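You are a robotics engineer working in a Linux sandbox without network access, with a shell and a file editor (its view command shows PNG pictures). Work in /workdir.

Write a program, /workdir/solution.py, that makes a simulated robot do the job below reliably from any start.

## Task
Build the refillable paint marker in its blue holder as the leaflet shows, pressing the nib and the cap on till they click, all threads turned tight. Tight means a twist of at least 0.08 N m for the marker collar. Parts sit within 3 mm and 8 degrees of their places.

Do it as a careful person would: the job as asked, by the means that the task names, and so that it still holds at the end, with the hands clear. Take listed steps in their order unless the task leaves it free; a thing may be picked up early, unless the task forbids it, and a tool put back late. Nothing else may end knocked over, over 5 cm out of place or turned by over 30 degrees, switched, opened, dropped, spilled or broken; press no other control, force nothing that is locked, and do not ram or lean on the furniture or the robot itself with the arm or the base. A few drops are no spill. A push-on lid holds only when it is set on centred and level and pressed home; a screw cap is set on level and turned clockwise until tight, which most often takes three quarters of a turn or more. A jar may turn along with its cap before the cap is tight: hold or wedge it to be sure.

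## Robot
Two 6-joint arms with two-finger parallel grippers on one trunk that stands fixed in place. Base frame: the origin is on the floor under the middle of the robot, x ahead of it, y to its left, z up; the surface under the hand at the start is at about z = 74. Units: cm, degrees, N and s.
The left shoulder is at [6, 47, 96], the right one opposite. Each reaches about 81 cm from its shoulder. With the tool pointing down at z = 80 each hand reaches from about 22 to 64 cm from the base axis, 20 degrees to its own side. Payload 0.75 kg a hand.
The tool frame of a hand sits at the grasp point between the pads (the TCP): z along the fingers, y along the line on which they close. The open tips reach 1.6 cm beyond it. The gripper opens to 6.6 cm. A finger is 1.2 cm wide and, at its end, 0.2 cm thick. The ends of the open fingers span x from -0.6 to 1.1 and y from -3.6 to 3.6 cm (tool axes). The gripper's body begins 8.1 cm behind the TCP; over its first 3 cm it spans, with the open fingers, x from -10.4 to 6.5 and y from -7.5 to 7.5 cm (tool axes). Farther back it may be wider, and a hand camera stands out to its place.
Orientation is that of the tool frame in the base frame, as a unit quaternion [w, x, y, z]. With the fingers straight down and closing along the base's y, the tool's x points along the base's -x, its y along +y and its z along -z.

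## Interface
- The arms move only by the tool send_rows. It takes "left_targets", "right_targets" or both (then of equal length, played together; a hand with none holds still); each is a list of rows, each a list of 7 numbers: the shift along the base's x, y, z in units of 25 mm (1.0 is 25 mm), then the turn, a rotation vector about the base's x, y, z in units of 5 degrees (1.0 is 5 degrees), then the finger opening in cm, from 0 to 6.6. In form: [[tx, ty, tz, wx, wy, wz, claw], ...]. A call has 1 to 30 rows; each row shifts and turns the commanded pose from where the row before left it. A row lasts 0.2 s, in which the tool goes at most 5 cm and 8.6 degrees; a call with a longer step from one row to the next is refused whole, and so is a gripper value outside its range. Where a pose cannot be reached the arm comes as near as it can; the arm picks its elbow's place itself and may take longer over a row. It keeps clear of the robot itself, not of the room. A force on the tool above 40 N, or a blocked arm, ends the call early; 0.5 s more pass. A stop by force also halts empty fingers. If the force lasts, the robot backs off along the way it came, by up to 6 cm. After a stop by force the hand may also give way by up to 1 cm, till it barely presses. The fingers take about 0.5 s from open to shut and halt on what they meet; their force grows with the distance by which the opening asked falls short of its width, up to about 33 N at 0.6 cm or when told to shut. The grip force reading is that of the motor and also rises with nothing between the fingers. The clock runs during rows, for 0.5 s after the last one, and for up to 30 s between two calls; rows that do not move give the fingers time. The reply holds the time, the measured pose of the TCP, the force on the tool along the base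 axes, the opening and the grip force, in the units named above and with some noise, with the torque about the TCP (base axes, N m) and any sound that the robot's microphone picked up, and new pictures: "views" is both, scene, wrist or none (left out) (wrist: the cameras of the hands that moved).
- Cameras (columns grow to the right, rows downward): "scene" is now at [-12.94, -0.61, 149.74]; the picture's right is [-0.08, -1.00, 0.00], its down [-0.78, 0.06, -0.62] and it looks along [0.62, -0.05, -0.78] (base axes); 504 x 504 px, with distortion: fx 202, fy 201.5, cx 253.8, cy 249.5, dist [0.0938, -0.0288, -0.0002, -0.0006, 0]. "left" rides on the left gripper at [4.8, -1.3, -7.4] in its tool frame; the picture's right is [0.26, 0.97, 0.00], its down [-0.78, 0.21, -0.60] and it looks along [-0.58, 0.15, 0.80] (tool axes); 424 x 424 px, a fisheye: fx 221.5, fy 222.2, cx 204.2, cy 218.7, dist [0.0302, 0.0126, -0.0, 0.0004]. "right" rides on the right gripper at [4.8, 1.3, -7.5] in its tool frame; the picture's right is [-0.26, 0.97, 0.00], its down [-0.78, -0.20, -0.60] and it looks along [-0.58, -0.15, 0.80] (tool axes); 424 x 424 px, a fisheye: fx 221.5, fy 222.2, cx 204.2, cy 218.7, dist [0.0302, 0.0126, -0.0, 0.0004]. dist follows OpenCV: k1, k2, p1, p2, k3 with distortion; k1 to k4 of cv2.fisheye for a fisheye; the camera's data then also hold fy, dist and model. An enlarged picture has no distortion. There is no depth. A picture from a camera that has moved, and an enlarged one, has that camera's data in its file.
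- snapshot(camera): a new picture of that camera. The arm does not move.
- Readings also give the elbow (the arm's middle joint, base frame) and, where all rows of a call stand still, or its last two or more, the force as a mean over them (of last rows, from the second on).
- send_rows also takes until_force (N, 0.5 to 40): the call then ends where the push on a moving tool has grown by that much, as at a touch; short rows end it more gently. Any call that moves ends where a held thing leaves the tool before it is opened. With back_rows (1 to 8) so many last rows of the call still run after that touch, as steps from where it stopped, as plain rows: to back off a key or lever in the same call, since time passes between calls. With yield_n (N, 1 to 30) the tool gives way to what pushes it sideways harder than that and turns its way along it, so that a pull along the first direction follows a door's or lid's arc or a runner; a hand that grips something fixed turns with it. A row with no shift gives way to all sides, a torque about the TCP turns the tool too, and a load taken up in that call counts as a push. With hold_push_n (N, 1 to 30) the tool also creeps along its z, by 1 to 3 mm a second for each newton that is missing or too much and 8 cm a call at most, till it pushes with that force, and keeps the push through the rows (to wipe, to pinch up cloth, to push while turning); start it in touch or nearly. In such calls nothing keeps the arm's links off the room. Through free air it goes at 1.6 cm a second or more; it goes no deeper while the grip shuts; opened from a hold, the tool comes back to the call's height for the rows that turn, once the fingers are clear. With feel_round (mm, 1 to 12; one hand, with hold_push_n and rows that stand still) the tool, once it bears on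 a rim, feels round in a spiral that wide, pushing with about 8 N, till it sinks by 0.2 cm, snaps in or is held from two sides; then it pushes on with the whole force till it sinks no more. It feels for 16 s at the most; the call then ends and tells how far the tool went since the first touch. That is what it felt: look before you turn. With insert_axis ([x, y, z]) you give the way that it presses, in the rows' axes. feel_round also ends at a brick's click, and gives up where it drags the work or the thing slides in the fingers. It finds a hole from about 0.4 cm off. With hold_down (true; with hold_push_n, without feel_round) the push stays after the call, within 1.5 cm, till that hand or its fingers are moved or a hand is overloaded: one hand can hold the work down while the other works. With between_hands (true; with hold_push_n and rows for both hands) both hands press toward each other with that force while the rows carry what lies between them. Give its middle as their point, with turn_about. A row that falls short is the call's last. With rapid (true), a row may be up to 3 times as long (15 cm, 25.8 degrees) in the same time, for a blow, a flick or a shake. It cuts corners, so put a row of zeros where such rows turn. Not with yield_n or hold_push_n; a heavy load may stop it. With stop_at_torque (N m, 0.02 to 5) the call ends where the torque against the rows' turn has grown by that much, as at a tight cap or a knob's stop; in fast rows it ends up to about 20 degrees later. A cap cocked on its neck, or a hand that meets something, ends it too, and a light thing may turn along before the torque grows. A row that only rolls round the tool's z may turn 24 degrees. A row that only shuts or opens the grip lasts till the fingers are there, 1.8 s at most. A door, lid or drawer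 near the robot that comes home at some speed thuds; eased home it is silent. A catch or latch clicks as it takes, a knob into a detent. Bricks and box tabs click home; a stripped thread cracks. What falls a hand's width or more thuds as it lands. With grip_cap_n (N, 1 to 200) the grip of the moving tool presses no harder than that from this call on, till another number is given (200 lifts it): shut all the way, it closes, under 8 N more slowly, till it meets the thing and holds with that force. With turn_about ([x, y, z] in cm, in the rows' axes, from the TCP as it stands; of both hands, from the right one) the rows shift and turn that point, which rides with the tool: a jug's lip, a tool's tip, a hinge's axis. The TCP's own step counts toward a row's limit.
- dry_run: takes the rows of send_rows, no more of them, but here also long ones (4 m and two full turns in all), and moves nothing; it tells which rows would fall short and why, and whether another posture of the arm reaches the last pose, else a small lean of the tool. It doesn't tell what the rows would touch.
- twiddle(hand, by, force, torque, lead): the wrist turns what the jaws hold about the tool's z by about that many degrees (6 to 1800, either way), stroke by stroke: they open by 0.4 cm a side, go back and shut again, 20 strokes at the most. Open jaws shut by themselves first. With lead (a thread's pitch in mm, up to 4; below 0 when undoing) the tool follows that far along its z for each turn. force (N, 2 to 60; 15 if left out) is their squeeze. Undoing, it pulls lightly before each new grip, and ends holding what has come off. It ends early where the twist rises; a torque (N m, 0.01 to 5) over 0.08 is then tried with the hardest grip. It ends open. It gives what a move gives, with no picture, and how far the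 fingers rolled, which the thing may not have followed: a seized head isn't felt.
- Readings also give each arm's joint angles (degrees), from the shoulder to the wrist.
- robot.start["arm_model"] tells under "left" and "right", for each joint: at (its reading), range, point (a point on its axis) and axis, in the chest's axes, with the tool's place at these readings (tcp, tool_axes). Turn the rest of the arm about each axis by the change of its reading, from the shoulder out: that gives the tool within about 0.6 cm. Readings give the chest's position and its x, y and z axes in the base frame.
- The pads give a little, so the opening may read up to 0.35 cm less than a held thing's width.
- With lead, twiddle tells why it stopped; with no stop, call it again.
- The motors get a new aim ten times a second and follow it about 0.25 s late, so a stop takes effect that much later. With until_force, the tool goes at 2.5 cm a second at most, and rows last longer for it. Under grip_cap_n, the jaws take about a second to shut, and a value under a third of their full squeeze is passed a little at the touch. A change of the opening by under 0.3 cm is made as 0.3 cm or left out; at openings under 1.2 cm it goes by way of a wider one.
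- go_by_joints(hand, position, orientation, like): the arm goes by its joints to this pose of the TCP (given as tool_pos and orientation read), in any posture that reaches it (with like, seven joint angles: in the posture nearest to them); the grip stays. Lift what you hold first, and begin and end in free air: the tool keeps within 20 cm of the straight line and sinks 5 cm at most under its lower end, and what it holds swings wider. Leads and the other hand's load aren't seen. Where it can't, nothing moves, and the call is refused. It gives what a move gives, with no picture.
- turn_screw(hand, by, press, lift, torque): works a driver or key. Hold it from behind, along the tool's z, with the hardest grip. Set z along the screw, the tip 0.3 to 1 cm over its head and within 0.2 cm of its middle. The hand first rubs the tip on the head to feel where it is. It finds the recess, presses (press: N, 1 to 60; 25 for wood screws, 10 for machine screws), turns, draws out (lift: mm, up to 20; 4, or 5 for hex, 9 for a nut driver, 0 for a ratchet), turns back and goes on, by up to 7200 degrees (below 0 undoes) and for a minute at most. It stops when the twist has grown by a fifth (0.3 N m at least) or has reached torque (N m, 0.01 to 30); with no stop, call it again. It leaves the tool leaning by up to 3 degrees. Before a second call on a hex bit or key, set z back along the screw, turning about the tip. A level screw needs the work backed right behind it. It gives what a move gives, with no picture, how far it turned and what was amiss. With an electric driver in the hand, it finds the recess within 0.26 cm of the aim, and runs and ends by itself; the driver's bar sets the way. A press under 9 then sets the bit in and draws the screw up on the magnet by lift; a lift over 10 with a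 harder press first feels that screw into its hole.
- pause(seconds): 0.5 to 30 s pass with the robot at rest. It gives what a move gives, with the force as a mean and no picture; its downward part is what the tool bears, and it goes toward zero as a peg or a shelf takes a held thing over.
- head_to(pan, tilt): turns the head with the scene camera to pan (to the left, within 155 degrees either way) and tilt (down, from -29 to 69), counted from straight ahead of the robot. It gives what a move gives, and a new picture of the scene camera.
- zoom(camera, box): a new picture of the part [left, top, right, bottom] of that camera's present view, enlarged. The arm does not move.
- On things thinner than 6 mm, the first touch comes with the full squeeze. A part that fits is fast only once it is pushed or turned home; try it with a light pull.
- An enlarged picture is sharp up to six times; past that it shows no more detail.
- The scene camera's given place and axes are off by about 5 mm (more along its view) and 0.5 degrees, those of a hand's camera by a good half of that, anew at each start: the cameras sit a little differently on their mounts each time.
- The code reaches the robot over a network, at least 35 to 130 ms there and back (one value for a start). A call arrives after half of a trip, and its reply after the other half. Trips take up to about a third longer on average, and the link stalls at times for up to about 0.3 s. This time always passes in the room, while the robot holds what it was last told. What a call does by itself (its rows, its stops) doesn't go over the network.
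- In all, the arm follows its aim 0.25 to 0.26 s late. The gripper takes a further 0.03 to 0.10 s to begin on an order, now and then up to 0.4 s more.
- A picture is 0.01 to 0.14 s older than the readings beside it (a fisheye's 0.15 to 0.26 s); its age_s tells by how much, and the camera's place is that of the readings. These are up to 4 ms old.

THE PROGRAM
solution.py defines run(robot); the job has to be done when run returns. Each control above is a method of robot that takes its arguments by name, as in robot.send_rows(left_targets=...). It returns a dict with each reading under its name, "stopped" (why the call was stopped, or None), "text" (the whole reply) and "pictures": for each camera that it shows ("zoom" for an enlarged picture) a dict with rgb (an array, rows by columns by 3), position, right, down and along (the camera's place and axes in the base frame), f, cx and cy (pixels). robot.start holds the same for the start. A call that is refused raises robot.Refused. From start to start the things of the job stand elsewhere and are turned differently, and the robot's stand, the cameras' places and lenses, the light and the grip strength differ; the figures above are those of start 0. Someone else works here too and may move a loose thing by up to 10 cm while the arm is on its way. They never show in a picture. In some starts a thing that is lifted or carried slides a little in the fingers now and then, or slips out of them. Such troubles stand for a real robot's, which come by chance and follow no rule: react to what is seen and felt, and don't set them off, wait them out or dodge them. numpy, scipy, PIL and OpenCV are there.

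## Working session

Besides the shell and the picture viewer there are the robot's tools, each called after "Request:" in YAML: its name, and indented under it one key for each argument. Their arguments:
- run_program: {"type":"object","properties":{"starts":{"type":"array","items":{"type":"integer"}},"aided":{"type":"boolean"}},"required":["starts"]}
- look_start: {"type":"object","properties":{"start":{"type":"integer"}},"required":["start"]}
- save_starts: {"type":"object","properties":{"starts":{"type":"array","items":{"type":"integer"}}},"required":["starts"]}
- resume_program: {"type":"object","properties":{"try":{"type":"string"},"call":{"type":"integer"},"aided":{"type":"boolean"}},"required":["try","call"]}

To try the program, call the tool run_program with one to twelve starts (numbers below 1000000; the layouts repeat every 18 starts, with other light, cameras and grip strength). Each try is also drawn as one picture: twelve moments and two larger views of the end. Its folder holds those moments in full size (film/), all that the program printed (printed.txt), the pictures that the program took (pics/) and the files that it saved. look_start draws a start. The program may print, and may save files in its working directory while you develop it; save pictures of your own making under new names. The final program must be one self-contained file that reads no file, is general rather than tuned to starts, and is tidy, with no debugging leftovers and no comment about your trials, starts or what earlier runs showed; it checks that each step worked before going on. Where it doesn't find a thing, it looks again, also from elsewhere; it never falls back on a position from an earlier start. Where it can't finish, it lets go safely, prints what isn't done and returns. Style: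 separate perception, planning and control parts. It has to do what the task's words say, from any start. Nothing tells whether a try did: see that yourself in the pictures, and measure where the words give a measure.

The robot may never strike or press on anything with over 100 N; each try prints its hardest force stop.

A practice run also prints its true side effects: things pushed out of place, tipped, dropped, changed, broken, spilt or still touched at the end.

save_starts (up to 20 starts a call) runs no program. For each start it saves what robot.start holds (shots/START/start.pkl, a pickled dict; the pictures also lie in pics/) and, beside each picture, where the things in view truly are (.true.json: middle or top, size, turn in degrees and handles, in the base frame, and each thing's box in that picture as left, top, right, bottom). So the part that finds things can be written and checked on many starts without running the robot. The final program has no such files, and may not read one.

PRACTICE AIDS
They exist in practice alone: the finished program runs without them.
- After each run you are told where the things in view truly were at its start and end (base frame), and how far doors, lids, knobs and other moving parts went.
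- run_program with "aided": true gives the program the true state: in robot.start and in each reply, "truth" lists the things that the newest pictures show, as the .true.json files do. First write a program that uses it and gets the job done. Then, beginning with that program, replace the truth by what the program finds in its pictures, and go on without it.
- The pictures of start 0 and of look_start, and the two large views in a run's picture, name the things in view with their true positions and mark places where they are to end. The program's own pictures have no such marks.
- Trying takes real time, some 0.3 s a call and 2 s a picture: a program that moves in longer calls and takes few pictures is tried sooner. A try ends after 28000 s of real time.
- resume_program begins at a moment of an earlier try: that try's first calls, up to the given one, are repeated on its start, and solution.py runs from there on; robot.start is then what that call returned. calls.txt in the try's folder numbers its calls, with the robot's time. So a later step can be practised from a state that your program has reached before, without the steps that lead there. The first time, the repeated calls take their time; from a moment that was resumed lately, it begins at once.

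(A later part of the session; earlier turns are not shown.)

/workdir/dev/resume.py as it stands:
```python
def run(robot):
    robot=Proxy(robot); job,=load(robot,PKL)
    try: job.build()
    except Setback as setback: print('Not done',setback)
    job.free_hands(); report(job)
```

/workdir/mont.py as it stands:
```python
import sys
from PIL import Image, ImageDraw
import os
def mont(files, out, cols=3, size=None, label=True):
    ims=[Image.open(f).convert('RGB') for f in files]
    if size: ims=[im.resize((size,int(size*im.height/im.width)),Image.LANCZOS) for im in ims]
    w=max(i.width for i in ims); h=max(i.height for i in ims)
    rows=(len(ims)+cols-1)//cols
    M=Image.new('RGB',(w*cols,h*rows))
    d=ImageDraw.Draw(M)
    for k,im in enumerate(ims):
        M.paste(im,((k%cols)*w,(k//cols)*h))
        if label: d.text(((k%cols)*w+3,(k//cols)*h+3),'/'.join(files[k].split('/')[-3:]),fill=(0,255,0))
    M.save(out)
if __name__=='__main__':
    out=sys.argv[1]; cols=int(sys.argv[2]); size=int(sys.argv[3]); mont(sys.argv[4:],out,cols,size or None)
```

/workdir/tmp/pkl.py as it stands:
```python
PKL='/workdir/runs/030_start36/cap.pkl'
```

```bash
cd /workdir && cat src/20_perception.py src/25_survey.py
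```

```text
# ======================================================================
# Perception: fitting shapes to pictures
# ======================================================================

class View:
    """A picture with its camera."""

    def __init__(self, picture, pose=None):
        self.rgb = np.asarray(picture['rgb'])
        self.size = self.rgb.shape[0]
        self.focal = np.array([picture['f'], picture.get('fy', picture['f'])], float)
        self.centre = np.array([picture['cx'], picture['cy']], float) - 0.5
        self.model, self.dist = picture.get('model'), picture.get('dist')
        self.pose = self.given_pose(picture) if pose is None else pose
        smooth = cv2.GaussianBlur(self.rgb.astype(np.float32), (0, 0), 1.0)
        self.slopes = [cv2.Sobel(smooth, cv2.CV_32F, 1 - k, k, scale=0.125) for k in (0, 1)]

    @staticmethod
    def given_pose(picture):
        axes = np.array([picture['right'], picture['down'], picture['along']], float).T
        return pose_of(picture['position'], Rotation.from_matrix(axes).as_matrix())

    @property
    def eye(self):
        return self.pose[:3, 3]

    def project(self, points):
        local = (np.asarray(points, float) - self.eye) @ self.pose[:3, :3]
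        off = np.hypot(local[..., 0], local[..., 1]) + 1e-12
        t = np.arctan2(off, local[..., 2])
        if self.model == 'fisheye':
            t = t * np.polyval(np.r_[self.dist[3::-1], 1], t * t)
        else:
            t = np.tan(np.minimum(t, 1.5))
            if self.model:
                t = t * np.polyval(np.r_[self.dist[1::-1], 1], np.minimum(t * t, 2))
        return self.centre + self.focal * local[..., :2] * (t / off)[..., None]

    def rays(self, pixels):
        flat = (np.asarray(pixels, float) - self.centre) / self.focal
        t = off = np.linalg.norm(flat, axis=-1) + 1e-12
        for _ in range(8 if self.model else 0):
            t = off / np.polyval(np.r_[self.dist[3 if self.model == 'fisheye' else 1::-1], 1], t * t)
        t = t if self.model == 'fisheye' else np.arctan(t)
        return np.concatenate([flat * (np.sin(t) / off)[..., None], np.cos(t)[..., None]], axis=-1) @ self.pose[:3, :3].T

    def at_height(self, pixels, z):
        rays = self.rays(pixels)
        return self.eye + rays * (z - self.eye[2]) / np.minimum(rays[..., 2:], -1e-3)

    def scale(self, point):
        """Pixels to the centimetre at a point."""
        return self.focal[0] / np.linalg.norm(point - self.eye)

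    def within(self, pixels, margin=3):
        inside = ((pixels > margin) & (pixels < self.size - 1 - margin)).all(axis=-1)
        if self.model == 'fisheye':
            inside &= np.linalg.norm((pixels - self.centre) / self.focal, axis=-1) < 1.08
        return inside

    @staticmethod
    def sample(image, pixels):
        return cv2.remap(image, pixels.astype(np.float32), None, cv2.INTER_LINEAR, borderMode=cv2.BORDER_REPLICATE)

    def normals(self, points, directions):
        along = unit(self.project(points + 0.01 * directions) - self.project(points))
        return np.c_[along[:, 1], -along[:, 0]]

    def find_edges(self, pixels, normals, reach):
        """How far along each normal the likeliest edge lies, and its strength."""
        offsets = np.arange(-np.ceil(reach) - 1, np.ceil(reach) + 1.1, 0.5)
        at = pixels[:, None] + offsets[:, None] * normals[:, None]
        gx, gy = (self.sample(s, at) for s in self.slopes)
        nx, ny = normals[:, 0, None, None], normals[:, 1, None, None]
        across, along = np.linalg.norm(gx * nx + gy * ny, axis=2), np.linalg.norm(gy * nx - gx * ny, axis=2)
        peak = (across[:, 2:-2] >= across[:, 1:-3]) & (across[:, 2:-2] > across[:, 3:-1])
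        strength = np.where(peak, np.maximum(across - 1.5 * along, 0)[:, 2:-2], 0)
        best = np.argmax(strength / (strength + 6) * np.exp(-(offsets[2:-2] / reach) ** 2), axis=1)
        rows = np.arange(len(best))
        a, b, c = (across[rows, best + k] for k in (0, 2, 4))
        return offsets[best + 2] + np.clip((a - c) / (2 * (a - 2 * b + c) - 1e-6), -0.5, 0.5), strength[rows, best]

    def edge_map(self, angle, blur):
        """From 0 to 1, how clearly an edge with its normal at this angle lies near each pixel."""
        (gx, gy), (nx, ny) = self.slopes, heading(angle)[:2].astype(np.float32)
        strength = np.maximum(np.linalg.norm(gx * nx + gy * ny, axis=2) - 1.5 * np.linalg.norm(gy * nx - gx * ny, axis=2), 0)
        return cv2.GaussianBlur(cv2.dilate(strength / (strength + 3), np.ones((3, 3))), (0, 0), blur)


def unhidden(points, eye, body):
    keep = np.ones(len(points), bool)
    for solid, pose in body:
        back = inverse(pose)
        keep[keep] = ~solid.hides(apply(back, points[keep]), apply(back, eye))
    return keep


def visible_edges(body, view, hiders=(), gap=5.0):
    """Points on the edges of a body that the view shows, about gap pixels apart, and the edges' normals there."""
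    found = []
    for solid, pose in body:
        points, runs, _ = solid.edges(apply(inverse(pose), view.eye), gap / view.scale(pose[:3, 3]))
        found.append((apply(pose, points), runs @ pose[:3, :3].T))
    points, runs = (np.concatenate(x) for x in zip(*found))
    keep = view.within(view.project(points))
    keep[keep] = unhidden(points[keep], view.eye, list(body) + list(hiders))
    return points[keep], view.normals(points[keep], runs[keep])


@dataclass
class Fit:
    pose: np.ndarray
    match: float
    doubt: np.ndarray = field(default_factory=lambda: np.zeros(6))


def best_fit(fits):
    return max(fits, key=lambda fit: fit.match)


def freedom(shift, turn, axes=np.eye(3)):
    """How far a pose may be off along and about the given axes, as a matrix from unit errors to a twist."""
    return np.kron(np.eye(2), axes) * np.r_[np.ones(3) * shift, np.ones(3) * turn]


def fit_pose(body, pose, views, spread, about, hiders=(), reaches=(9, 6, 4, 3, 2, 2), start=None):
    """Moves a body, within the spread round the pose, till its edges lie on those in the views."""
    errors = np.zeros(6) if start is None else np.linalg.lstsq(spread, twist_between(
        pose_of(about, pose[:3, :3]), start @ inverse(pose) @ pose_of(about, pose[:3, :3])), rcond=None)[0]
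    for reach in reaches:
        twist = spread @ errors
        here, rows = carried(body, moved(pose, twist, about)), []
        for view in views:
            points, normals = visible_edges(here, view, hiders)
            if len(points):
                pixels = view.project(points)
                pull = np.stack([((view.project(points + 1e-3 * e) - pixels) * normals).sum(axis=1) * 1e3
                                 for e in np.eye(3)], axis=1)
                swing = np.radians(np.cross(points - about - twist[:3], pull))
                rows.append((np.c_[pull, swing] @ spread, *view.find_edges(pixels, normals, reach)))
        if sum(len(row[1]) for row in rows) < 12:
            return Fit(pose, 0.0)
        slopes, offsets, strengths = (np.concatenate(x) for x in zip(*rows))
        step = np.zeros(6)
        for width in (0.6, 0.6, 0.3, 0.3, 0.3):
            miss = offsets - slopes @ step
            weights = strengths / (strengths + 3) / (1 + (miss / (reach * width)) ** 2) ** 2 * min(1, 150 / len(miss))
            information = slopes.T @ (slopes * weights[:, None]) + np.eye(6)
            step = np.linalg.solve(information, slopes.T @ (weights * offsets) - errors)
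        errors = errors + step
    return Fit(moved(pose, spread @ errors, about), float(np.mean((np.abs(miss) < 1) & (strengths > 1.3))),
               np.sqrt(np.diag(spread @ np.linalg.inv(information) @ spread.T)))


def fit_in_turn(body, pose, views, spread, about, hiders, start=None):
    """Fits a body in the first view and then, if closer ones follow, in all of them."""
    fit = fit_pose(body, pose, views[:1], spread, about, hiders, start=start)
    return fit_pose(body, pose, views, spread, about, hiders, (7, 5, 3, 2, 2), fit.pose) if views[1:] else fit


def slide_to_edges(body, pose, view, about, reach, scales=(1.0,), hiders=()):
    """A rough pose: the body slid across the view, by up to reach cm, to where its edges suit best."""
    points, normals = visible_edges(carried(body, pose), view, hiders)
    pixels, middle = view.project(points), view.project(about)
    bins = np.round(azimuth(normals) / 22.5).astype(int) % 8
    span = int(np.clip(reach * view.scale(about) / 2, 1, 100))
    pad = span + 100
    maps = [np.pad(view.edge_map(22.5 * b, 1.5)[::2, ::2], pad) for b in range(8)]
    best = (-1.0, 1.0, np.zeros(2))
    for scale in scales:
        cells = np.clip(np.round((middle + (pixels - middle) * scale) / 2).astype(int), -99, view.size // 2 + 99) + pad
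        score = np.zeros((2 * span + 1,) * 2, np.float32)
        for (x, y), b in zip(cells, bins):
            score += maps[b][y - span:y + span + 1, x - span:x + span + 1]
        if score.max() > best[0]:
            best = (score.max(), scale, 2 * (np.array(np.unravel_index(score.argmax(), score.shape))[::-1] - span))
    found = view.eye + view.rays(middle + best[2]) * np.linalg.norm(about - view.eye) / best[1]
    return shifted(pose, found - about)


def swing_to_edges(body, pose, view, hiders=(), reach=8):
    """Rough poses, the best first: the body swung round the camera to where its edges suit."""
    points, normals = visible_edges(carried(body, pose), view, hiders, gap=10)
    bins = np.round(azimuth(normals) / 22.5).astype(int) % 8
    maps = np.array([view.edge_map(22.5 * b, 2.5) for b in range(8)])
    steps = np.arange(-reach, reach + 0.1)
    turns = np.stack(np.meshgrid(steps, steps, steps[::2]), axis=-1).reshape(-1, 3) @ view.pose[:3, :3].T
    rotations = Rotation.from_rotvec(np.radians(turns)).as_matrix()
    pixels = view.project(view.eye + (points - view.eye) @ rotations.transpose(0, 2, 1))
    cells = np.clip(np.round(pixels).astype(int), 0, view.size - 1)
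    score = (maps[bins, cells[..., 1], cells[..., 0]] * view.within(pixels)).sum(axis=1)
    chosen = []
    for k in np.argsort(-score)[:200]:
        if all(np.linalg.norm(turns[k] - turns[j]) > 2.5 for j in chosen):
            chosen.append(k)
    return [turned(pose, rotations[k], view.eye) for k in chosen[:5]]


def finger_hiders(tool, opening):
    return placed([finger(side, opening, back=-6.5, margin=0.04) for side in (-1, 1)], tool)


def fit_mount(shots, mount):
    """The camera's pose in the frame of the fingers, from pictures of them, each with its opening."""
    spread, errors = np.array([0.3, 0.3, 0.3, 0.25, 0.25, 0.25]), np.zeros(6)
    for reach in (16, 14, 12, 9, 7, 5, 4, 3, 2, 2):
        information, pull = np.diag(1 / spread ** 2), -errors / spread ** 2
        for picture, opening in shots:
            view = View(picture, moved(mount, errors, mount[:3, 3]))
            lines = [(c[i], c[j], np.linspace(0.05, last, count))
                     for c in (finger(side, opening).corners for side in (-1, 1))
                     for i, j, last, count in ((0, 2, 0.95, 8), (2, 3, 0.8, 2), (3, 7, 0.75, 25), (0, 4, 0.95, 25))]
            points = np.concatenate([a + np.outer(t, b - a) for a, b, t in lines])
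            normals = view.normals(points, np.concatenate([np.tile(unit(b - a), (len(t), 1)) for a, b, t in lines]))
            pixels = view.project(points)
            offsets, strengths = view.find_edges(pixels, normals, reach)
            slopes = np.stack([((pixels - view.project(apply(moved(np.eye(4), 1e-3 * e, view.eye), points)))
                                * normals).sum(axis=1) * 1e3 for e in np.eye(6)], axis=1)
            beside = pixels[:, None] + normals[:, None] * (offsets[:, None] + [-2.5, 2.5])[..., None]
            dark = view.sample(view.rgb, beside).max(axis=2).min(axis=1) < 70
            weights = strengths / (strengths + 10) / (1 + (offsets / reach / 0.7) ** 2) ** 2 * view.within(pixels) * dark
            information += slopes.T @ (slopes * weights[:, None])
            pull += slopes.T @ (weights * offsets)
        errors = errors + np.linalg.solve(information, pull)
    return moved(mount, errors, mount[:3, 3])


# ======================================================================
# Perception: finding the things on the table
# ======================================================================

def log_colours(rgb):
    return np.log(np.asarray(rgb, np.float32) + 6)


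def rough_holder(view, table):
    """The holder's rough pose: a blue disc at its place on a wood-coloured board."""
    colours = log_colours(cv2.GaussianBlur(view.rgb, (0, 0), 1.0))
    warmth = colours[..., 0] - colours[..., 2]
    places = grid_points((26, 64, 39), (-35, 35, 71), (table + BOARD_THICKNESS,) * 2 + (1,))

    def mean_warmth(points, yaw):
        return view.sample(warmth, view.project(places[:, None] + points @ rot_z(yaw).T)).mean(axis=1)

    circle = heading(np.arange(0, 360, 30.0))
    disc = mean_warmth(np.r_[circle * 2, circle * 4] + UP * 1.6, 0)
    rim = np.array([(x, y, 0) for x, y in grid_points((-12, 6.5, 5), (-21, 21, 2))]
                   + [(6.5, y, 0) for y in (-16, -11, 11, 16)])
    beyond = rim + np.where(np.abs(rim[:, 1:2]) > 20, [0, 3, 0] * np.sign(rim), [3.5, 0, 0])
    yaws = np.arange(-30, 31, 5.0)
    score = np.array([mean_warmth(circle * 8 * [0.9, 1, 0] - [1, 0, 0], yaw) - disc
                      + mean_warmth(rim, yaw) - mean_warmth(beyond, yaw) for yaw in yaws])
    turn, place = np.unravel_index(score.argmax(), score.shape)
    return pose_of(places[place], rot_z(yaws[turn]))


def fit_board(views, rough):
    """Fits holder and board. Gives their pose set level, and the change of the cameras' poses that goes with it."""
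    body = placed(HOLDER + [BOARD]) + STANDS
    spread, about = freedom(1.0, [0.6, 0.6, 3]), rough[:3, 3]
    fit = fit_pose(body, rough, views[:1], spread, about, reaches=(5, 4, 3, 2))
    fit = fit_pose(body, rough, views[1:], spread, about, reaches=(10, 7, 5, 3, 2, 2), start=fit.pose)
    level = pose_of(fit.pose[:3, 3], rot_z(azimuth(fit.pose[:3, 0])))
    return Fit(level, fit.match), level @ inverse(fit.pose)


def follow_holder(view, scene):
    """The holder's present pose: it is loose, so it may have been moved or turned."""
    body, spread = scene.marker(), freedom([0.5, 0.5, 0.001], [0.001, 0.001, 5])
    fit = fit_pose(body, scene.holder, [view], spread, scene.holder[:3, 3], scene.loose_bodies(), (6, 4, 3, 2, 2))
    if fit.match < 0.4:
        middle = slide_to_edges(body, scene.holder, view, scene.holder[:3, 3], 13.0)[:3, 3]
        place = view.at_height(view.project(middle), scene.holder[2, 3])
        fit = best_fit([fit] + [fit_pose(body, pose_of(place, rot_z(turn)), [view], spread, place, reaches=(6, 4, 3, 2, 2))
                                for turn in (0, 20, -20)])
    change = twist_between(scene.holder, fit.pose)
    log('holder', fit.match, change)  # dev
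    return fit.pose if fit.match > 0.4 and (np.hypot(*change[:2]) > 0.15 or abs(change[5]) > 2) else scene.holder


def find_leaflet(view, holder):
    """The leaflet's pose: a bright sheet that stands on the darker table behind the board."""
    table = holder[2, 3] - BOARD_THICKNESS
    light = log_colours(cv2.GaussianBlur(view.rgb, (0, 0), 0.7))[..., 2]
    places = apply(holder, grid_points((9, 38, 59), (-20, 20, 81), (-BOARD_THICKNESS,) * 2 + (1,)))
    half = LEAFLET_WIDTH / 2
    inside, outside = (np.r_[grid_points((0, 0, 1), (-half + 1, half - 1, 14), (d, d, 1)),
                             grid_points((0, 0, 1), (d - half, half - d, 2), (1, 13, 5))] for d in (0.5, -0.9))
    best = (0.15, None)
    for yaw in np.arange(-30, 31, 1.5):
        rotation = holder[:3, :3] @ rot_z(yaw) @ rot_y(LEAFLET_LEAN)
        within, without = (view.sample(light, view.project(places[:, None] + p @ rotation.T)) for p in (inside, outside))
        score = np.clip(within - without, -0.1, 0.5).mean(axis=1)
        if score.max() > best[0]:
            best = (score.max(), pose_of(np.r_[places[score.argmax(), :2], table], rotation))
    return best[1]


def outline_mask(view, body, grow=0):
    """The pixels that a body covers."""
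    mask = np.zeros((view.size,) * 2, np.uint8)
    for solid, pose in body:
        points = apply(pose, solid.hull)
        points = points[unit(points - view.eye) @ view.pose[:3, 2] > 0.1]
        if len(points) > 2:
            cv2.fillConvexPoly(mask, cv2.convexHull(np.clip(view.project(points), -4e3, 4e3).round().astype(np.int32)), 1)
    return cv2.dilate(mask, cv2.getStructuringElement(cv2.MORPH_ELLIPSE, (2 * grow + 1,) * 2)) > 0


# Brightness, red over green and blue over green, as logarithms and against the board's wood, with their spreads.
COLOURS = {'black': ((-1.4, -0.13, 0.28), (0.5, 0.2, 0.25)), 'pink': ((-0.35, 0.8, 0.7), (0.5, 0.25, 0.2)),
           'white': ((0.3, -0.15, 0.25), (0.4, 0.09, 0.11)), 'blue': ((-0.25, -0.62, 0.68), (0.45, 0.22, 0.2)),
           'yellow': ((-0.1, 0.0, -0.65), (0.5, 0.12, 0.25)), 'grey': ((-0.35, -0.15, 0.28), (0.45, 0.07, 0.09)),
           'felt': ((0.05, -0.12, 0.21), (0.45, 0.07, 0.09)), 'steel': ((-0.1, -0.09, 0.16), (0.5, 0.1, 0.12)),
           'navy': ((-0.45, -0.38, 0.49), (0.45, 0.09, 0.1)), 'dark pink': ((-1.15, 1.0, 0.8), (0.5, 0.4, 0.3)),
           'dark grey': ((-1.25, -0.18, 0.32), (0.45, 0.1, 0.12)), 'dark yellow': ((-1.1, 0.07, -0.85), (0.6, 0.15, 0.4))}


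def wood_colour(view, board):
    pixels = view.project(apply(board, grid_points((-14, 6, 11), (-21, 21, 22), (0, 0, 1))))
    colours = log_colours(view.sample(view.rgb, pixels[view.within(pixels)][None])[0])
    warmth = colours[:, 0] - colours[:, 2]
    return np.median(colours[warmth >= np.median(warmth)], axis=0)


def likeness(colours, wood, name):
    """From 0 to 1, how well the picture's colours suit the named one."""
    red, green, blue = np.moveaxis(log_colours(colours) - wood, -1, 0)
    mean, spread = np.array(COLOURS[name], np.float32)
    return np.exp(-0.5 * (((np.stack([(red + green + blue) / 3, red - green, blue - green], axis=-1) - mean)
                           / spread) ** 2).sum(axis=-1))


def visible_skin(body, view, hiders=(), gap=4.0):
    """The pixels at which a body's faces show, and the names of their colours."""
    found = []
    for solid, pose in body:
        points, names = solid.skin(apply(inverse(pose), view.eye), gap / view.scale(pose[:3, 3]))
        found.append((apply(pose, points), names))
    points, names = (np.concatenate(x) for x in zip(*found))
    keep = view.within(view.project(points)) & unhidden(points, view.eye, list(body) + list(hiders))
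    return view.project(points[keep]), names[keep]


def colour_match(body, view, wood, hiders=()):
    """From 0 to 1, how well the view shows a body's colours; each colour counts by the root of its area."""
    pixels, names = visible_skin(body, view, hiders)
    if not len(pixels):
        return 0.0
    colours = view.sample(view.rgb, pixels[None])[0]
    kinds, counts = np.unique(names, return_counts=True)
    return float(np.average([likeness(colours[names == name], wood, name).mean() for name in kinds], weights=counts ** 0.5))


def glint(view, wood, pose):
    """From 0 to 1, how brightly the ball shines. It mirrors what is round it, so from afar it has no outline."""
    spots = view.project(BALL.middle(pose) + grid_points((-0.4, 0.4, 9), (-0.4, 0.4, 9), (0, 0, 1)))
    return float(np.clip((log_colours(view.sample(view.rgb, spots[None])) - wood).min(axis=2).max() / 0.25, 0, 1))


def stances(part):
    """The ways in which a part can rest: upright, upside down and on its side."""
    count = 2 * max(int(3 * part.height), 6)
    return [np.eye(3)] if part is BALL else [np.eye(3), rot_y(180)] + [lying(360 * k / count) for k in range(count)]


def variants(part, pose):
    """Poses that look much like this one: the barrel's flats may face other ways."""
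    return [pose @ pose_of(rotation=rot_z(a)) for a in ((0, 20, -20) if part is BARREL else (0,))]


def right_way_up(part, pose):
    """The ring is the same upside down, and the ball every way."""
    if part is BALL:
        return pose_of(part.middle(pose) - UP * part.radius)
    return turned(pose, from_rotvec(pose[:3, 0] * 180), part.middle(pose)) if part is RING and pose[2, 2] < 0 else pose


def rest_on_ray(scene, part, rotation, view, pixel):
    """The pose in which the part, turned like this, rests with its middle seen at this pixel."""
    above = part.middle(part.resting(rotation, np.zeros(3)))[2]
    levels = scene.table + np.array([0, BOARD_THICKNESS, BOARD_THICKNESS + PEDESTAL_SEAT, BOARD_THICKNESS + HOLDER[0].high])
    places = np.array([view.at_height(pixel, level + above) - UP * above for level in levels])
    return part.resting(rotation, places[np.argmin(np.abs(scene.floor(places) - levels) - 1e-3 * levels)])


class Search:
    """Looks for parts in one view, first by spots of their colours and then by their shapes in every stance."""

    def __init__(self, view, wood, scene, hiders=()):
        self.view, self.wood, self.scene = view, wood, scene
        self.smooth = cv2.GaussianBlur(view.rgb, (0, 0), 0.8)
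        self.likes = {}
        self.edges = np.array([view.edge_map(22.5 * b, 1.2) for b in range(8)])
        pixels = grid_points(*[(0, view.size - 1, view.size)] * 2).reshape(view.size, view.size, 2)
        x, y, _ = np.moveaxis(apply(inverse(scene.board), view.at_height(pixels, scene.table + 1.5)), -1, 0)
        leaflet = placed([] if scene.leaflet is None else [LEAFLET], scene.leaflet)
        free = (x > -30) & (x < 25) & (np.abs(y) < 45) & view.within(pixels) \
            & ~outline_mask(view, list(hiders) + leaflet + carried(scene.marker()[1:], scene.holder), 2)
        board = outline_mask(view, placed([BOARD], scene.board)).astype(np.uint8)
        rim = cv2.morphologyEx(board, cv2.MORPH_GRADIENT, np.ones((7, 7))) > 0
        self.busy = cv2.dilate(self.edges.max(axis=0) ** 2 * ~rim * free, np.ones((5, 5)))

    def colour_maps(self, part):
        """For each of the part's colours, where it shows outside the other parts."""
        free = ~outline_mask(self.view, self.scene.loose_bodies(part), 1)
        names = {name for solid in part.solids for name in solid.colours}
        self.likes.update({name: likeness(self.smooth, self.wood, name) for name in names - set(self.likes)})
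        return {name: self.likes[name] * free for name in names}

    def spots(self, part):
        """Pixels round which the part's colours are thickest, each with its weight."""
        evidence = np.max(list(self.colour_maps(part).values()), axis=0) * self.busy
        below = self.view.at_height(self.view.centre, self.scene.table)
        radius = (part.radius * part.height) ** 0.5 * self.view.focal[0] / min(np.linalg.norm(below - self.view.eye),
                                                                               1.5 * (self.view.eye - below)[2])
        evidence = cv2.GaussianBlur(evidence.astype(np.float32), (0, 0), min(0.6 * radius, 30), borderType=cv2.BORDER_CONSTANT)
        peaks = np.argwhere((evidence == cv2.dilate(evidence, np.ones((9, 9)))) & (evidence > 0.02))
        return [(evidence[y, x], np.array([x, y], float)) for y, x in peaks]

    def slide(self, part, rotation, pixel, likes):
        """The best place near a pixel for the part in one stance, with a rough score."""
        view, pose = self.view, rest_on_ray(self.scene, part, rotation, self.view, pixel)
        body, gap = placed(part.solids, pose), max(0.09 * part.height * view.scale(pose[:3, 3]), 3)
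        points, normals = visible_edges(body, view, gap=0.7 * gap)
        skin, names = visible_skin(body, view, gap=gap)
        if len(points) < 8 or len(skin) < 3:
            return 0.0, pose
        reach = min(0.3 * part.height + 0.4, 2.5) * view.scale(pose[:3, 3])
        shifts = grid_points(*[(-reach, reach, int(min(1.3 * reach, 50)) + 1)] * 2)

        def mean_of(maps, layers, pixels):
            x, y = np.clip((pixels + shifts[:, None]).round().astype(int), 0, view.size - 1).transpose(2, 0, 1)
            return maps[layers, y, x].mean(axis=1)

        score = mean_of(self.edges, np.round(azimuth(normals) / 22.5).astype(int) % 8, view.project(points)) \
            * (0.2 + mean_of(likes[1], [likes[0].index(name) for name in names], skin))
        return score.max(), rest_on_ray(self.scene, part, rotation, view, pixel + shifts[score.argmax()])

    def examine(self, part, pixel):
        """The likeliest pose of a part near a pixel."""
        maps = self.colour_maps(part)
        likes = list(maps), np.array(list(maps.values()))
        rough = [self.slide(part, rotation, pixel, likes) for rotation in stances(part)]
        others = [pose for _, pose in sorted(rough[1:], key=lambda r: -r[0])[:4]]
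        return best_fit(self.confirm(part, pose) for pose in others + variants(part, rough[0][1]))

    def confirm(self, part, pose):
        """Fits a part near a pose. The match tells of its edges, its colours, how much of it shows and how it stands."""
        hiders = self.scene.surroundings(part)
        fit = Fit(pose, glint(self.view, self.wood, pose)) if part is BALL else fit_pose(
            placed(part.solids), pose, [self.view], freedom([0.3, 0.3, 0.05], [2, 2, 8]), part.middle(pose), hiders,
            reaches=(5, 4, 3, 2, 2))
        hull = apply(fit.pose, part.hull)
        shown = np.mean(self.view.within(self.view.project(hull)) & unhidden(hull + UP * 0.1, self.view.eye, hiders))
        fit.match *= colour_match(placed(part.solids, fit.pose), self.view, self.wood, hiders) * min(1.15 * shown, 1) \
            * (1 if fit.pose[2, 2] > 0.7 else 0.8)
        return fit


def find_part(part, searches, expected=None):
    """A part's pose, or None. It is first looked for where it is expected."""
    best = Fit(None, 0.18)
    for search in searches if expected is not None else ():
        if search.view.within(search.view.project(part.middle(expected))):
            best = best_fit([best, search.confirm(part, expected)])
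    spots = sorted(((weight, search, pixel) for search in searches for weight, pixel in search.spots(part)),
                   key=lambda spot: -spot[0]) if best.match < 0.33 else []
    for _, search, pixel in spots[:7]:
        best = best_fit([best, search.examine(part, pixel)])
        if best.match > 0.4:
            break
    return best
```

```bash
cd /workdir && grep -n "nib\|SETBACK\|Setback" runs/033_start0/log.txt | head -60; cat dev/drop.py; cat dev/overlay.py; cat res.sh; cat brief.sh
```

```text
8:  found nib 0.57 (array([37.12, -4.7 , 76.15]), array([0., 0., 1.]))
22:SETBACK barrel dropped on purpose
29:  found nib 0.52 (array([37.11, -4.7 , 76.15]), array([0.01, 0.  , 1.  ]))
48:SETBACK barrel the left arm stopped: stopped in row 8 (left hand): the held thing left the tool; the commanded pose is now the measured one
55:  found nib 0.52 (array([37.11, -4.7 , 76.15]), array([ 0.01, -0.  ,  1.  ]))
94:  found nib 0.44 (array([35.37, -5.28, 74.98]), array([-0.94, -0.33,  0.01]))
117:  found nib 0.45 (array([35.35, -5.28, 74.98]), array([-0.94, -0.33,  0.02]))
127:SETBACK valve dropped on purpose
133:  found nib 0.47 (array([35.35, -5.28, 74.97]), array([-0.94, -0.33,  0.04]))
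175:  found nib 0.46 (array([35.35, -5.28, 74.97]), array([-0.94, -0.33,  0.05]))
185:SETBACK foam ring dropped on purpose
190:  found nib 0.46 (array([35.35, -5.28, 74.97]), array([-0.94, -0.32,  0.06]))
213:  found nib 0.46 (array([35.36, -5.28, 74.97]), array([-0.94, -0.32,  0.07]))
223:SETBACK collar dropped on purpose
227:  found nib 0.35 (array([35.04, -3.48, 74.98]), array([-0.94, -0.35, -0.  ]))
317:  found nib 0.38 (array([34.89, -3.53, 74.98]), array([-0.94, -0.33,  0.  ]))
318:LEG nib right 9.66 lean 90.0 (array([ 29.27, -25.49,  74.98]), array([0.87, 0.5 , 0.  ]))
322:loose nib 0.92 [-0.15 -0.03  0.06] [-0.94 -0.33 -0.01] above floor 0.05
323:  still nib 0.93 [0.02 0.02 0.02]
327:held nib 0.91 0.72 [ 0.01 -0.    0.01  1.44 -0.58 -0.08] [0.01 0.   0.02 2.27 1.26 0.14]
328:SETBACK nib there is no room for the nib
329:SETBACK freeing Traceback (most recent call last):
339:    raise Setback(f'there is no room for the {part.name}')
340:<run_path>.Setback: there is no room for the nib
349:    raise Setback(f'there is no room for the {part.name}')
350:<run_path>.Setback: there is no room for the nib
352:SETBACK freeing Traceback (most recent call last):
362:    raise Setback(f'there is no room for the {part.name}')
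363:<run_path>.Setback: there is no room for the nib
372:    raise Setback(f'there is no room for the {part.name}')
373:<run_path>.Setback: there is no room for the nib
375:SETBACK freeing Traceback (most recent call last):
385:    raise Setback(f'there is no room for the {part.name}')
386:<run_path>.Setback: there is no room for the nib
395:    raise Setback(f'there is no room for the {part.name}')
396:<run_path>.Setback: there is no room for the nib
400:  found nib 0.18 None
402:  found nib 0.18 None
405:  found nib 0.18 None
407:  found nib 0.23 (array([19.47, 12.92, 73.78]), array([ 0.06, -1.  ,  0.  ]))
408:SETBACK nib the nib is out of reach
411:  found nib 0.26 (array([ 23.7 , -44.98,  73.78]), array([ 1.,  0., -0.]))
412:LEG nib right 4.43 lean 60.0 None
416:loose nib 0.99 [0.02 0.01 0.04] [1.   0.01 0.01] above floor 0.03
417:  still nib 0.99 [-0.01 -0.    0.01]
420:DROP nib [ 32.76 -39.7   79.93]
421:SETBACK nib dropped on purpose
424:  found nib 0.27 (array([ 32.64, -39.78,  73.78]), array([ 0.98,  0.18, -0.01]))
425:LEG nib right 4.43 lean 60.0 None
429:loose nib 1.0 [0.02 0.01 0.05] [0.98 0.2  0.  ] above floor 0.04
430:  still nib 1.0 [-0.    0.01  0.04]
435:held nib 0.83 0.72 [-0.05  0.02 -0.2  -0.22  1.49  0.31] [0.06 0.08 0.02 3.51 2.51 2.98]
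438:held nib 0.73 0.72 [ 0.02  0.   -0.01 -0.11  0.39  0.4 ] [0.04 0.07 0.01 2.61 1.69 2.98]
441:fitted nib 0.9 [ 0.   -0.01 13.52] 0.38 truth ([44.5, -7.5, 90.3], -22.0, 0)
443:CLASP nib right 10.0 0.0
445:fitted nib 0.96 [-0.03  0.01 13.51] 0.14 truth ([44.5, -7.5, 90.3], -22.0, 0)
454:fitted nib 0.93 [-0.01 -0.02 13.4 ] 0.14 truth ([44.5, -7.5, 90.2], -22.0, 0)
455:DONE nib 513
456:saved nib 513
469:SETBACK cap dropped on purpose
_insert=Job.insert
def insert(self,arm,part):
    if not hasattr(self,'rng'):
        self.rng=np.random.default_rng(int(abs(self.robot.start['left_tool_pos'][0])*1000+abs(self.robot.start['pictures']['scene']['f'])*1000)); self.dropped=set()
    if part not in self.dropped and self.rng.random()<(0.5 if part is BALL else 0.8):
        self.dropped.add(part); scene=self.scene
        turn=plan_seating(scene,arm.links,part,arm.hold)
        tool=scene.holder@pose_of(UP*(scene.top+1.6),rot_z(turn))@inverse(arm.hold)
        heights,load=HeightMap(scene),arm.load_points()
        rise=1.5-heights.headroom(arm.pose,arm.width,load)
        arm.slide(shifted(arm.pose,UP*max(rise,.5)),0.7,free=False)
        way=np.array(arm.stepped(list(transit(arm.links,heights,arm.joints,arm.links.joints(tool),arm.width,load))))
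        k=int(self.rng.random()**1.5*len(way)*.9)
        if k: arm.follow(way[:k])
        log('DROP',part.name,part.middle(arm.pose@arm.hold))
        arm.grip(part.width+.6); arm.grip(0,part.squeeze)
        raise Setback('dropped on purpose')
    self.dropped.add(part)
    return _insert(self,arm,part)
Job.insert=insert
import pickle, os, time
np.set_printoptions(precision=2,suppress=True,linewidth=220)
LOG=open('log.txt','a')
def log(*a): print(*[round(float(x),2) if isinstance(x,(float,np.floating)) else x for x in a],file=LOG,flush=True)
def tool_rot(yaw,tilt=0): return rot_z(yaw)@rot_y(180-tilt)
class Proxy:
    def __init__(s,robot,n=0): s.r=robot; s.n=n; s.start=robot.start; s.Refused=robot.Refused; s.truth={}; s.take(robot.start)
    def take(s,r):
        for t in r.get('truth') or []: s.truth[t['name']]=t
    def __getattr__(s,k):
        if k in('r','__getstate__','__setstate__'): raise AttributeError(k)
        f=getattr(s.r,k)
        def g(**kw):
            s.n+=1; r=f(**kw); s.take(r)
            odd={a:b for a,b in r.items() if a not in s.start and a not in('truth','pictures') and 'mean' not in a and 'allow' not in a and a!='taken' and 'times;' not in a}
            if r.get('stopped') or odd or 'reach' in r['text']: log('  #',s.n,k,r.get('stopped'),'|',r['text'][:r['text'].find('clock')][:200].replace('\n',' '),str(odd)[:200])
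            return r
        return g
    def T(s,name): return [t for n,t in s.truth.items() if name.split()[-1] in n][0]
DN=[0]
def draw(view,bodies,tag,hiders=(),size=636,gamma=.75):
    sc=size/view.size; im=cv2.resize((255*(view.rgb/255.)**gamma).astype(np.uint8),(size,size),interpolation=cv2.INTER_CUBIC)
    for k,b in enumerate(bodies):
        if not len(b): continue
        other=[x for j,o in enumerate(bodies) if j!=k for x in o]
        for u in view.project(visible_edges(b,view,list(hiders)+other,gap=6)[0]):
            cv2.circle(im,tuple(np.round(((u+.5)*sc-.5)*16).astype(int)),13,[(0,255,0),(0,255,255),(255,0,0)][k%3],-1,cv2.LINE_AA,4)
    if tag is None: return im
    DN[0]+=1; cv2.putText(im,f'{DN[0]} {tag}',(4,18),0,.6,(255,255,0),2)
    cv2.imwrite(f'd{DN[0]:03d}_{tag.replace(" ","_")}.jpg',im[...,::-1],[1,92])

import sys,types
def _mod():
    m=types.ModuleType(__name__); m.__dict__.update(globals()); sys.modules[__name__]=m
def save(robot,tag,*state):
    _mod()
    class P(pickle.Pickler):
        def persistent_id(s,o): return 'robot' if isinstance(o,Proxy) else 'refused' if o is robot.Refused else o.name if isinstance(o,Part) else None
    with open(f'{tag}.pkl','wb') as f: P(f).dump((robot.n,state))
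    log('saved',tag,robot.n)
def load(robot,fn):
    _mod()
    class U(pickle.Unpickler):
        def persistent_load(s,k): return robot if k=='robot' else robot.Refused if k=='refused' else [p for p in PARTS if p.name==k][0]
    robot.n,state=U(open(fn,'rb')).load(); return state

def truth(job,part):
    try: t=job.robot.T(part.name); return (t['centre'],t['yaw'],t['tilt'])
    except Exception: return None
T0=time.time()
def report(job): log('END',[p.name for p in job.done],job.robot.n,round(time.time()-T0)); print('done',len(job.done),'calls',job.robot.n,'real',round(time.time()-T0),'setbacks',open('log.txt').read().count('SETBACK'),'rims',open('log.txt').read().count('RIM'))

def dump(tag,view,*more):
    _mod(); strip=lambda w:{k:x for k,x in w.__dict__.items() if k!='slopes'}
    v=[strip(w) for w in view] if isinstance(view,list) else strip(view)
    class P(pickle.Pickler):
        def persistent_id(s,o): return o.name if isinstance(o,Part) else None
    with open(f'v{DN[0]+1:03d}_{tag.replace(" ","_")}.pkl','wb') as f: P(f).dump((v,more))
#!/bin/bash
# usage: res.sh runs/020_start7 barrel [script]
cd /workdir; echo "PKL='/workdir/$1/$2.pkl'" > tmp/pkl.py; python3 build.py tmp/pkl.py ${3:-dev/resume.py}; grep "saved $2" $1/log.txt
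#!/bin/bash
# brief.sh rundir : the main events
for d in "$@"; do echo "== $d"; grep -E "^LEG|SETBACK|enter|^held|down seen|^CLASP|  #|stroke True|set down|^END|^board|ball at|^fitted (barrel|valve|foam|nib|cap)|^loose" $d/log.txt | grep -v "torque grew" | sed -E 's/ \[[^]]*\]$//; s/  +/ /g; s/array//g' | cut -c1-130; done
```

```bash
cd /workdir && ls runs/033_start13 | head -80; ls runs/033_start17 | tail -50; grep -n "ring" runs/033_start16/log.txt | head -50
```

```text
ball.pkl
barrel.pkl
calls.txt
cap.pkl
collar.pkl
d001_survey.jpg
d002_loose_barrel.jpg
d003_survey.jpg
d004_loose_barrel.jpg
d005_hover_barrel.jpg
d006_down_barrel.jpg
d007_fitted_barrel.jpg
d008_survey.jpg
d009_loose_ball.jpg
d010_survey.jpg
d011_loose_ball.jpg
d012_hover_ball.jpg
d013_bore.jpg
d014_survey.jpg
d015_loose_valve.jpg
d016_survey.jpg
d017_loose_valve.jpg
d018_hover_valve.jpg
d019_hover_valve.jpg
d020_down_valve.jpg
d021_fitted_valve.jpg
d022_survey.jpg
d023_loose_foam_ring.jpg
d024_hover_foam_ring.jpg
d025_down_foam_ring.jpg
d026_fitted_foam_ring.jpg
d027_survey.jpg
d028_loose_collar.jpg
d029_survey.jpg
d030_loose_collar.jpg
d031_loose_collar.jpg
d032_survey.jpg
d033_loose_collar.jpg
d034_setdown_collar.jpg
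d035_loose_collar.jpg
d036_hover_collar.jpg
d037_down_collar.jpg
d038_fitted_collar.jpg
d039_fitted_collar.jpg
d040_fitted_collar.jpg
d041_fitted_collar.jpg
d042_fitted_collar.jpg
d043_fitted_collar.jpg
d044_fitted_collar.jpg
d045_fitted_collar.jpg
d046_fitted_collar.jpg
d047_fitted_collar.jpg
d048_fitted_collar.jpg
d049_fitted_collar.jpg
d050_fitted_collar.jpg
d051_survey.jpg
d052_loose_nib.jpg
d053_hover_nib.jpg
d054_down_nib.jpg
d055_fitted_nib.jpg
d056_fitted_nib.jpg
d057_fitted_nib.jpg
d058_survey.jpg
d059_loose_cap.jpg
d060_survey.jpg
d061_loose_cap.jpg
d062_hover_cap.jpg
d063_down_cap.jpg
d064_fitted_cap.jpg
d065_fitted_cap.jpg
d066_fitted_cap.jpg
film
film.png
log.txt
nib.pkl
pics
printed.txt
ring.pkl
solution.py
v002_loose_barrel.pkl
barrel.pkl
calls.txt
d001_survey.jpg
d002_loose_barrel.jpg
d003_survey.jpg
d004_loc.jpg
d005_loose_barrel.jpg
d006_setdown_barrel.jpg
d007_loose_barrel.jpg
d008_hover_barrel.jpg
d009_down_barrel.jpg
d010_fitted_barrel.jpg
d011_survey.jpg
d012_loose_ball.jpg
d013_survey.jpg
d014_loose_ball.jpg
d015_survey.jpg
d016_loose_ball.jpg
d017_survey.jpg
d018_loose_ball.jpg
d019_loose_ball.jpg
d020_survey.jpg
d021_loose_ball.jpg
d022_survey.jpg
d023_loose_ball.jpg
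film
film.png
log.txt
pics
printed.txt
solution.py
v002_loose_barrel.pkl
v003_still_barrel.pkl
v005_loose_barrel.pkl
v006_held_barrel.pkl
v006_still_barrel.pkl
v007_loose_barrel.pkl
v008_held_barrel.pkl
v008_still_barrel.pkl
v009_held_barrel.pkl
v010_fitted_barrel.pkl
v012_loose_ball.pkl
v013_still_ball.pkl
v014_loose_ball.pkl
v016_loose_ball.pkl
v018_loose_ball.pkl
v019_loose_ball.pkl
v021_loose_ball.pkl
v023_loose_ball.pkl
5:  found foam ring 0.49 (array([46.21, -2.7 , 75.9 ]), array([0.01, 0.  , 1.  ]))
26:  found foam ring 0.53 (array([46.22, -2.69, 75.9 ]), array([ 0.01, -0.  ,  1.  ]))
59:  found foam ring 0.53 (array([46.22, -2.69, 75.9 ]), array([0.01, 0.  , 1.  ]))
77:  found foam ring 0.53 (array([46.22, -2.7 , 75.9 ]), array([0.01, 0.  , 1.  ]))
100:  found foam ring 0.53 (array([46.22, -2.7 , 75.9 ]), array([0.02, 0.  , 1.  ]))
116:  found foam ring 0.53 (array([46.21, -2.7 , 75.9 ]), array([0.02, 0.  , 1.  ]))
142:  found foam ring 0.53 (array([46.22, -2.7 , 75.9 ]), array([0.02, 0.  , 1.  ]))
145:LEG foam ring right 1.92 lean 31.2 None
152:loose foam ring 0.95 [-0.04 -0.03  0.02] [-0.01 -0.    1.  ] above floor 0.01
153:  still foam ring 0.95 [-0.02 -0.01 -0.02]
156:DROP foam ring [46.91  2.11 87.84]
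157:SETBACK foam ring dropped on purpose
160:  found foam ring 0.35 (array([51.05, -1.27, 76.2 ]), array([ 0.81,  0.59, -0.  ]))
163:LEG foam ring right 6.74 lean 60.0 None
167:loose foam ring 0.95 [-0.06 -0.06 -0.01] [-0.76 -0.65 -0.  ] above floor -0.01
168:LEG foam ring right 7.19 lean 110.0 (array([ 30.21, -10.6 ,  76.2 ]), array([1., 0., 0.]))
172:loose foam ring 0.91 [-0.01  0.04 -0.01] [0.75 0.66 0.01] above floor -0.02
173:  still foam ring 0.88 [ 0.   -0.   -0.01]
177:held foam ring 0.8 1.27 [-0.   -0.02 -0.03 -1.71 -2.16  1.34] [0.01 0.   0.02 1.56 0.23 0.3 ]
179:LEG foam ring right 3.02 lean 50.0 None
183:loose foam ring 0.84 [-0.02  0.02  0.04] [ 1.    0.02 -0.  ] above floor -0.01
184:LEG foam ring right 7.54 lean 100.0 (array([ 30.67, -11.06,  76.2 ]), array([0., 1., 0.]))
188:loose foam ring 0.91 [ 0.02 -0.01 -0.01] [-1.   -0.02  0.01] above floor -0.02
189:  still foam ring 0.88 [ 0.    0.02 -0.01]
193:held foam ring 0.89 1.16 [-0.07 -0.05  0.1   1.22 -0.18 -0.86] [0.   0.01 0.01 0.15 1.11 0.29]
195:LEG foam ring right 2.94 lean 50.0 None
199:loose foam ring 0.87 [-0.11 -0.13  0.07] [ 0.01  1.   -0.  ] above floor 0.02
200:LEG foam ring right 3.03 lean 50.0 None
204:loose foam ring 0.79 [0.12 0.09 0.03] [-0.01 -1.    0.  ] above floor 0.06
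205:  still foam ring 0.86 [ 0.03 -0.01  0.05]
209:SETBACK foam ring the right arm stopped: stopped in row 8 (right hand): the held thing left the tool; the commanded pose is now the measured one
212:  found foam ring 0.5 (array([33.18, -6.78, 75.91]), array([0.01, 0.  , 1.  ]))
215:LEG foam ring left 0.51 lean 20.01 None
219:loose foam ring 0.92 [0.   0.02 0.  ] [-0.  0.  1.] above floor -0.0
220:  still foam ring 0.9 [ 0.03  0.01 -0.01]
225:held foam ring 0.87 1.33 [-0.05  0.03  0.02 -0.16  1.52 -0.49] [0.02 0.02 0.02 0.45 0.48 2.22]
227:held foam ring 0.87 1.33 [ 0.01 -0.01 -0.02 -0.37 -0.   -0.72] [0.01 0.01 0.01 0.21 0.23 1.35]
230:fitted foam ring 0.89 [ 0.01  0.04 12.3 ] 0.13 truth ([44.5, 7.5, 87.9], -84.0, 180)
231:DONE foam ring 297
232:saved ring 297
427:END ['barrel', 'ball', 'valve', 'foam ring', 'collar', 'nib', 'cap'] 589 1293
```

```bash
cd /workdir && grep -l "left the tool" runs/*/log.txt; grep -h -B6 "SETBACK.*left the tool" runs/0{2,3}*/log.txt | cut -c1-200 | head -80; ls runs | awk -F_ '{print $1}' | uniq -c | tail -15
```

```text
runs/026_start1/log.txt
runs/033_start0/log.txt
runs/033_start16/log.txt
loc left 0.78 [ 0.07 -0.04 -0.01  0.27  0.25  0.04] [0.03 0.05 0.04 0.19 0.14 0.14]
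  ways [(0.61, 0.64)]
  gap -0.12 [ 0.03  0.01  0.05  2.75  2.63 10.  ]
loose ball 0.64 [-0.01 -0.01 -0.  ] [-0. -0.  1.] above floor 0.0
  at grasp [-0.01 -0.09 -0.03 -0.05  0.19 -0.07]
  # 177 send_rows stopped in row 1 (left hand): the held thing left the tool; the commanded pose is now the measured one |  {'stopped in row 1 (left hand)': 'the held thing left the tool; the commande
SETBACK ball the left arm stopped: stopped in row 1 (left hand): the held thing left the tool; the commanded pose is now the measured one
--
  gap -0.24 [0.01 0.01 0.03 0.55 0.51 0.17]
loose barrel 0.66 [ 0.01  0.01 -0.01] [ 0.63  0.78 -0.04] above floor -0.12
  still barrel 0.65 [-0.01 -0.01 -0.08]
  at grasp [ 0.07 -0.   -0.05 -0.   -0.12  0.39]
  width 2.52 33.3
  # 54 send_rows stopped in row 8 (left hand): the held thing left the tool; the commanded pose is now the measured one |  {'stopped in row 8 (left hand)': 'the held thing left the tool; the commanded
SETBACK barrel the left arm stopped: stopped in row 8 (left hand): the held thing left the tool; the commanded pose is now the measured one
--
  gap 0.11 [0.   0.   0.03 0.19 4.   0.17]
loose foam ring 0.79 [0.12 0.09 0.03] [-0.01 -1.    0.  ] above floor 0.06
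  still foam ring 0.86 [ 0.03 -0.01  0.05]
  at grasp [ 0.05 -0.03 -0.03  0.   -0.06  0.08]
  width 1.23 5.6
  # 271 send_rows stopped in row 8 (right hand): the held thing left the tool; the commanded pose is now the measured one |  {'stopped in row 8 (right hand)': 'the held thing left the tool; the comman
SETBACK foam ring the right arm stopped: stopped in row 8 (right hand): the held thing left the tool; the commanded pose is now the measured one
      1 019
      1 020
      1 021
      1 022
      3 023
      1 024
      1 025
      6 026
      3 027
     10 028
      1 029
     12 030
      1 031
      1 032
      8 033
```

```bash
cd /workdir && python3 mont.py tmp/m.png 3 520 runs/033_start13/d028_loose_collar.jpg runs/033_start13/d030_loose_collar.jpg runs/033_start13/d031_loose_collar.jpg runs/033_start17/d013_survey.jpg runs/033_start17/d014_loose_ball.jpg runs/033_start17/d016_loose_ball.jpg; grep -n "ball" runs/033_start17/log.txt | cut -c1-170 | head -50; tail -5 runs/033_start17/printed.txt
```

```text
9:  found ball 0.51 (array([31.95, 16.39, 75.95]), array([0., 0., 1.]))
30:  found ball 0.51 (array([31.95, 16.39, 75.95]), array([0., 0., 1.]))
71:  found ball 0.53 (array([31.95, 16.39, 75.95]), array([0., 0., 1.]))
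72:LEG ball left 0.81 lean 10.0 None
76:loose ball 0.68 [-0.    0.06 -0.  ] [-0. -0.  1.] above floor 0.0
77:  still ball 0.74 [ 0.02  0.01 -0.  ]
80:DROP ball [44.1   2.29 92.52]
82:SETBACK ball dropped on purpose
89:  found ball 0.18 None
91:  found ball 0.18 None
93:  found ball 0.26 (array([51.5 , 15.35, 74.95]), array([0., 0., 1.]))
94:LEG ball left 0.01 lean 20.0 None
98:loose ball 0.07 [ 0.8  0.4 -0. ] [ 0. -0.  1.] above floor 1.2
99:  found ball 0.18 None
100:SETBACK ball the ball is not in sight
107:  found ball 0.18 None
109:  found ball 0.18 None
111:  found ball 0.32 (array([51.64,  9.9 , 74.95]), array([0., 0., 1.]))
112:LEG ball left 0.01 lean 20.0 None
116:loose ball 0.09 [-0.72 -0.02 -0.  ] [-0.  0.  1.] above floor 0.0
117:  found ball 0.18 None
118:SETBACK ball the ball is not in sight
125:  found ball 0.18 None
127:  found ball 0.25 (array([39.27,  5.68, 74.95]), array([0., 0., 1.]))
128:LEG ball left 11.58 lean 50.0 None
132:loose ball 0.1 [1.09 0.38 0.04] [-0.  0.  1.] above floor -1.56
133:  found ball 0.18 (array([47.43, 18.83, 74.95]), array([0., 0., 1.]))
134:LEG ball left 0.2 lean 20.0 None
138:loose ball 0.03 [ 1.34 -0.29 -1.05] [0. 0. 1.] above floor -1.05
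139:  found ball 0.18 None
140:SETBACK ball the ball is not in sight
147:  found ball 0.18 None
149:  found ball 0.18 None
151:  found ball 0.25 (array([51.31,  5.8 , 74.95]), array([0., 0., 1.]))
152:LEG ball left 0.38 lean 30.0 None
156:loose ball 0.09 [ 0.06 -1.84 -0.66] [ 0. -0.  1.] above floor -0.66
157:  found ball 0.18 None
158:SETBACK ball the ball is not in sight
165:  found ball 0.18 None
167:  found ball 0.18 None
169:  found ball 0.28 (array([51.47,  6.93, 74.95]), array([0., 0., 1.]))
170:LEG ball left 0.21 lean 20.0 None
174:loose ball 0.08 [-0.24 -0.62 -0.  ] [0. 0. 1.] above floor 0.0
175:  found ball 0.18 None
176:SETBACK ball the ball is not in sight
Not done: ball, valve, foam ring, collar, nib, cap (the ball is not in sight).
done 1 calls 180 real 502 setbacks 7 rims 0
```

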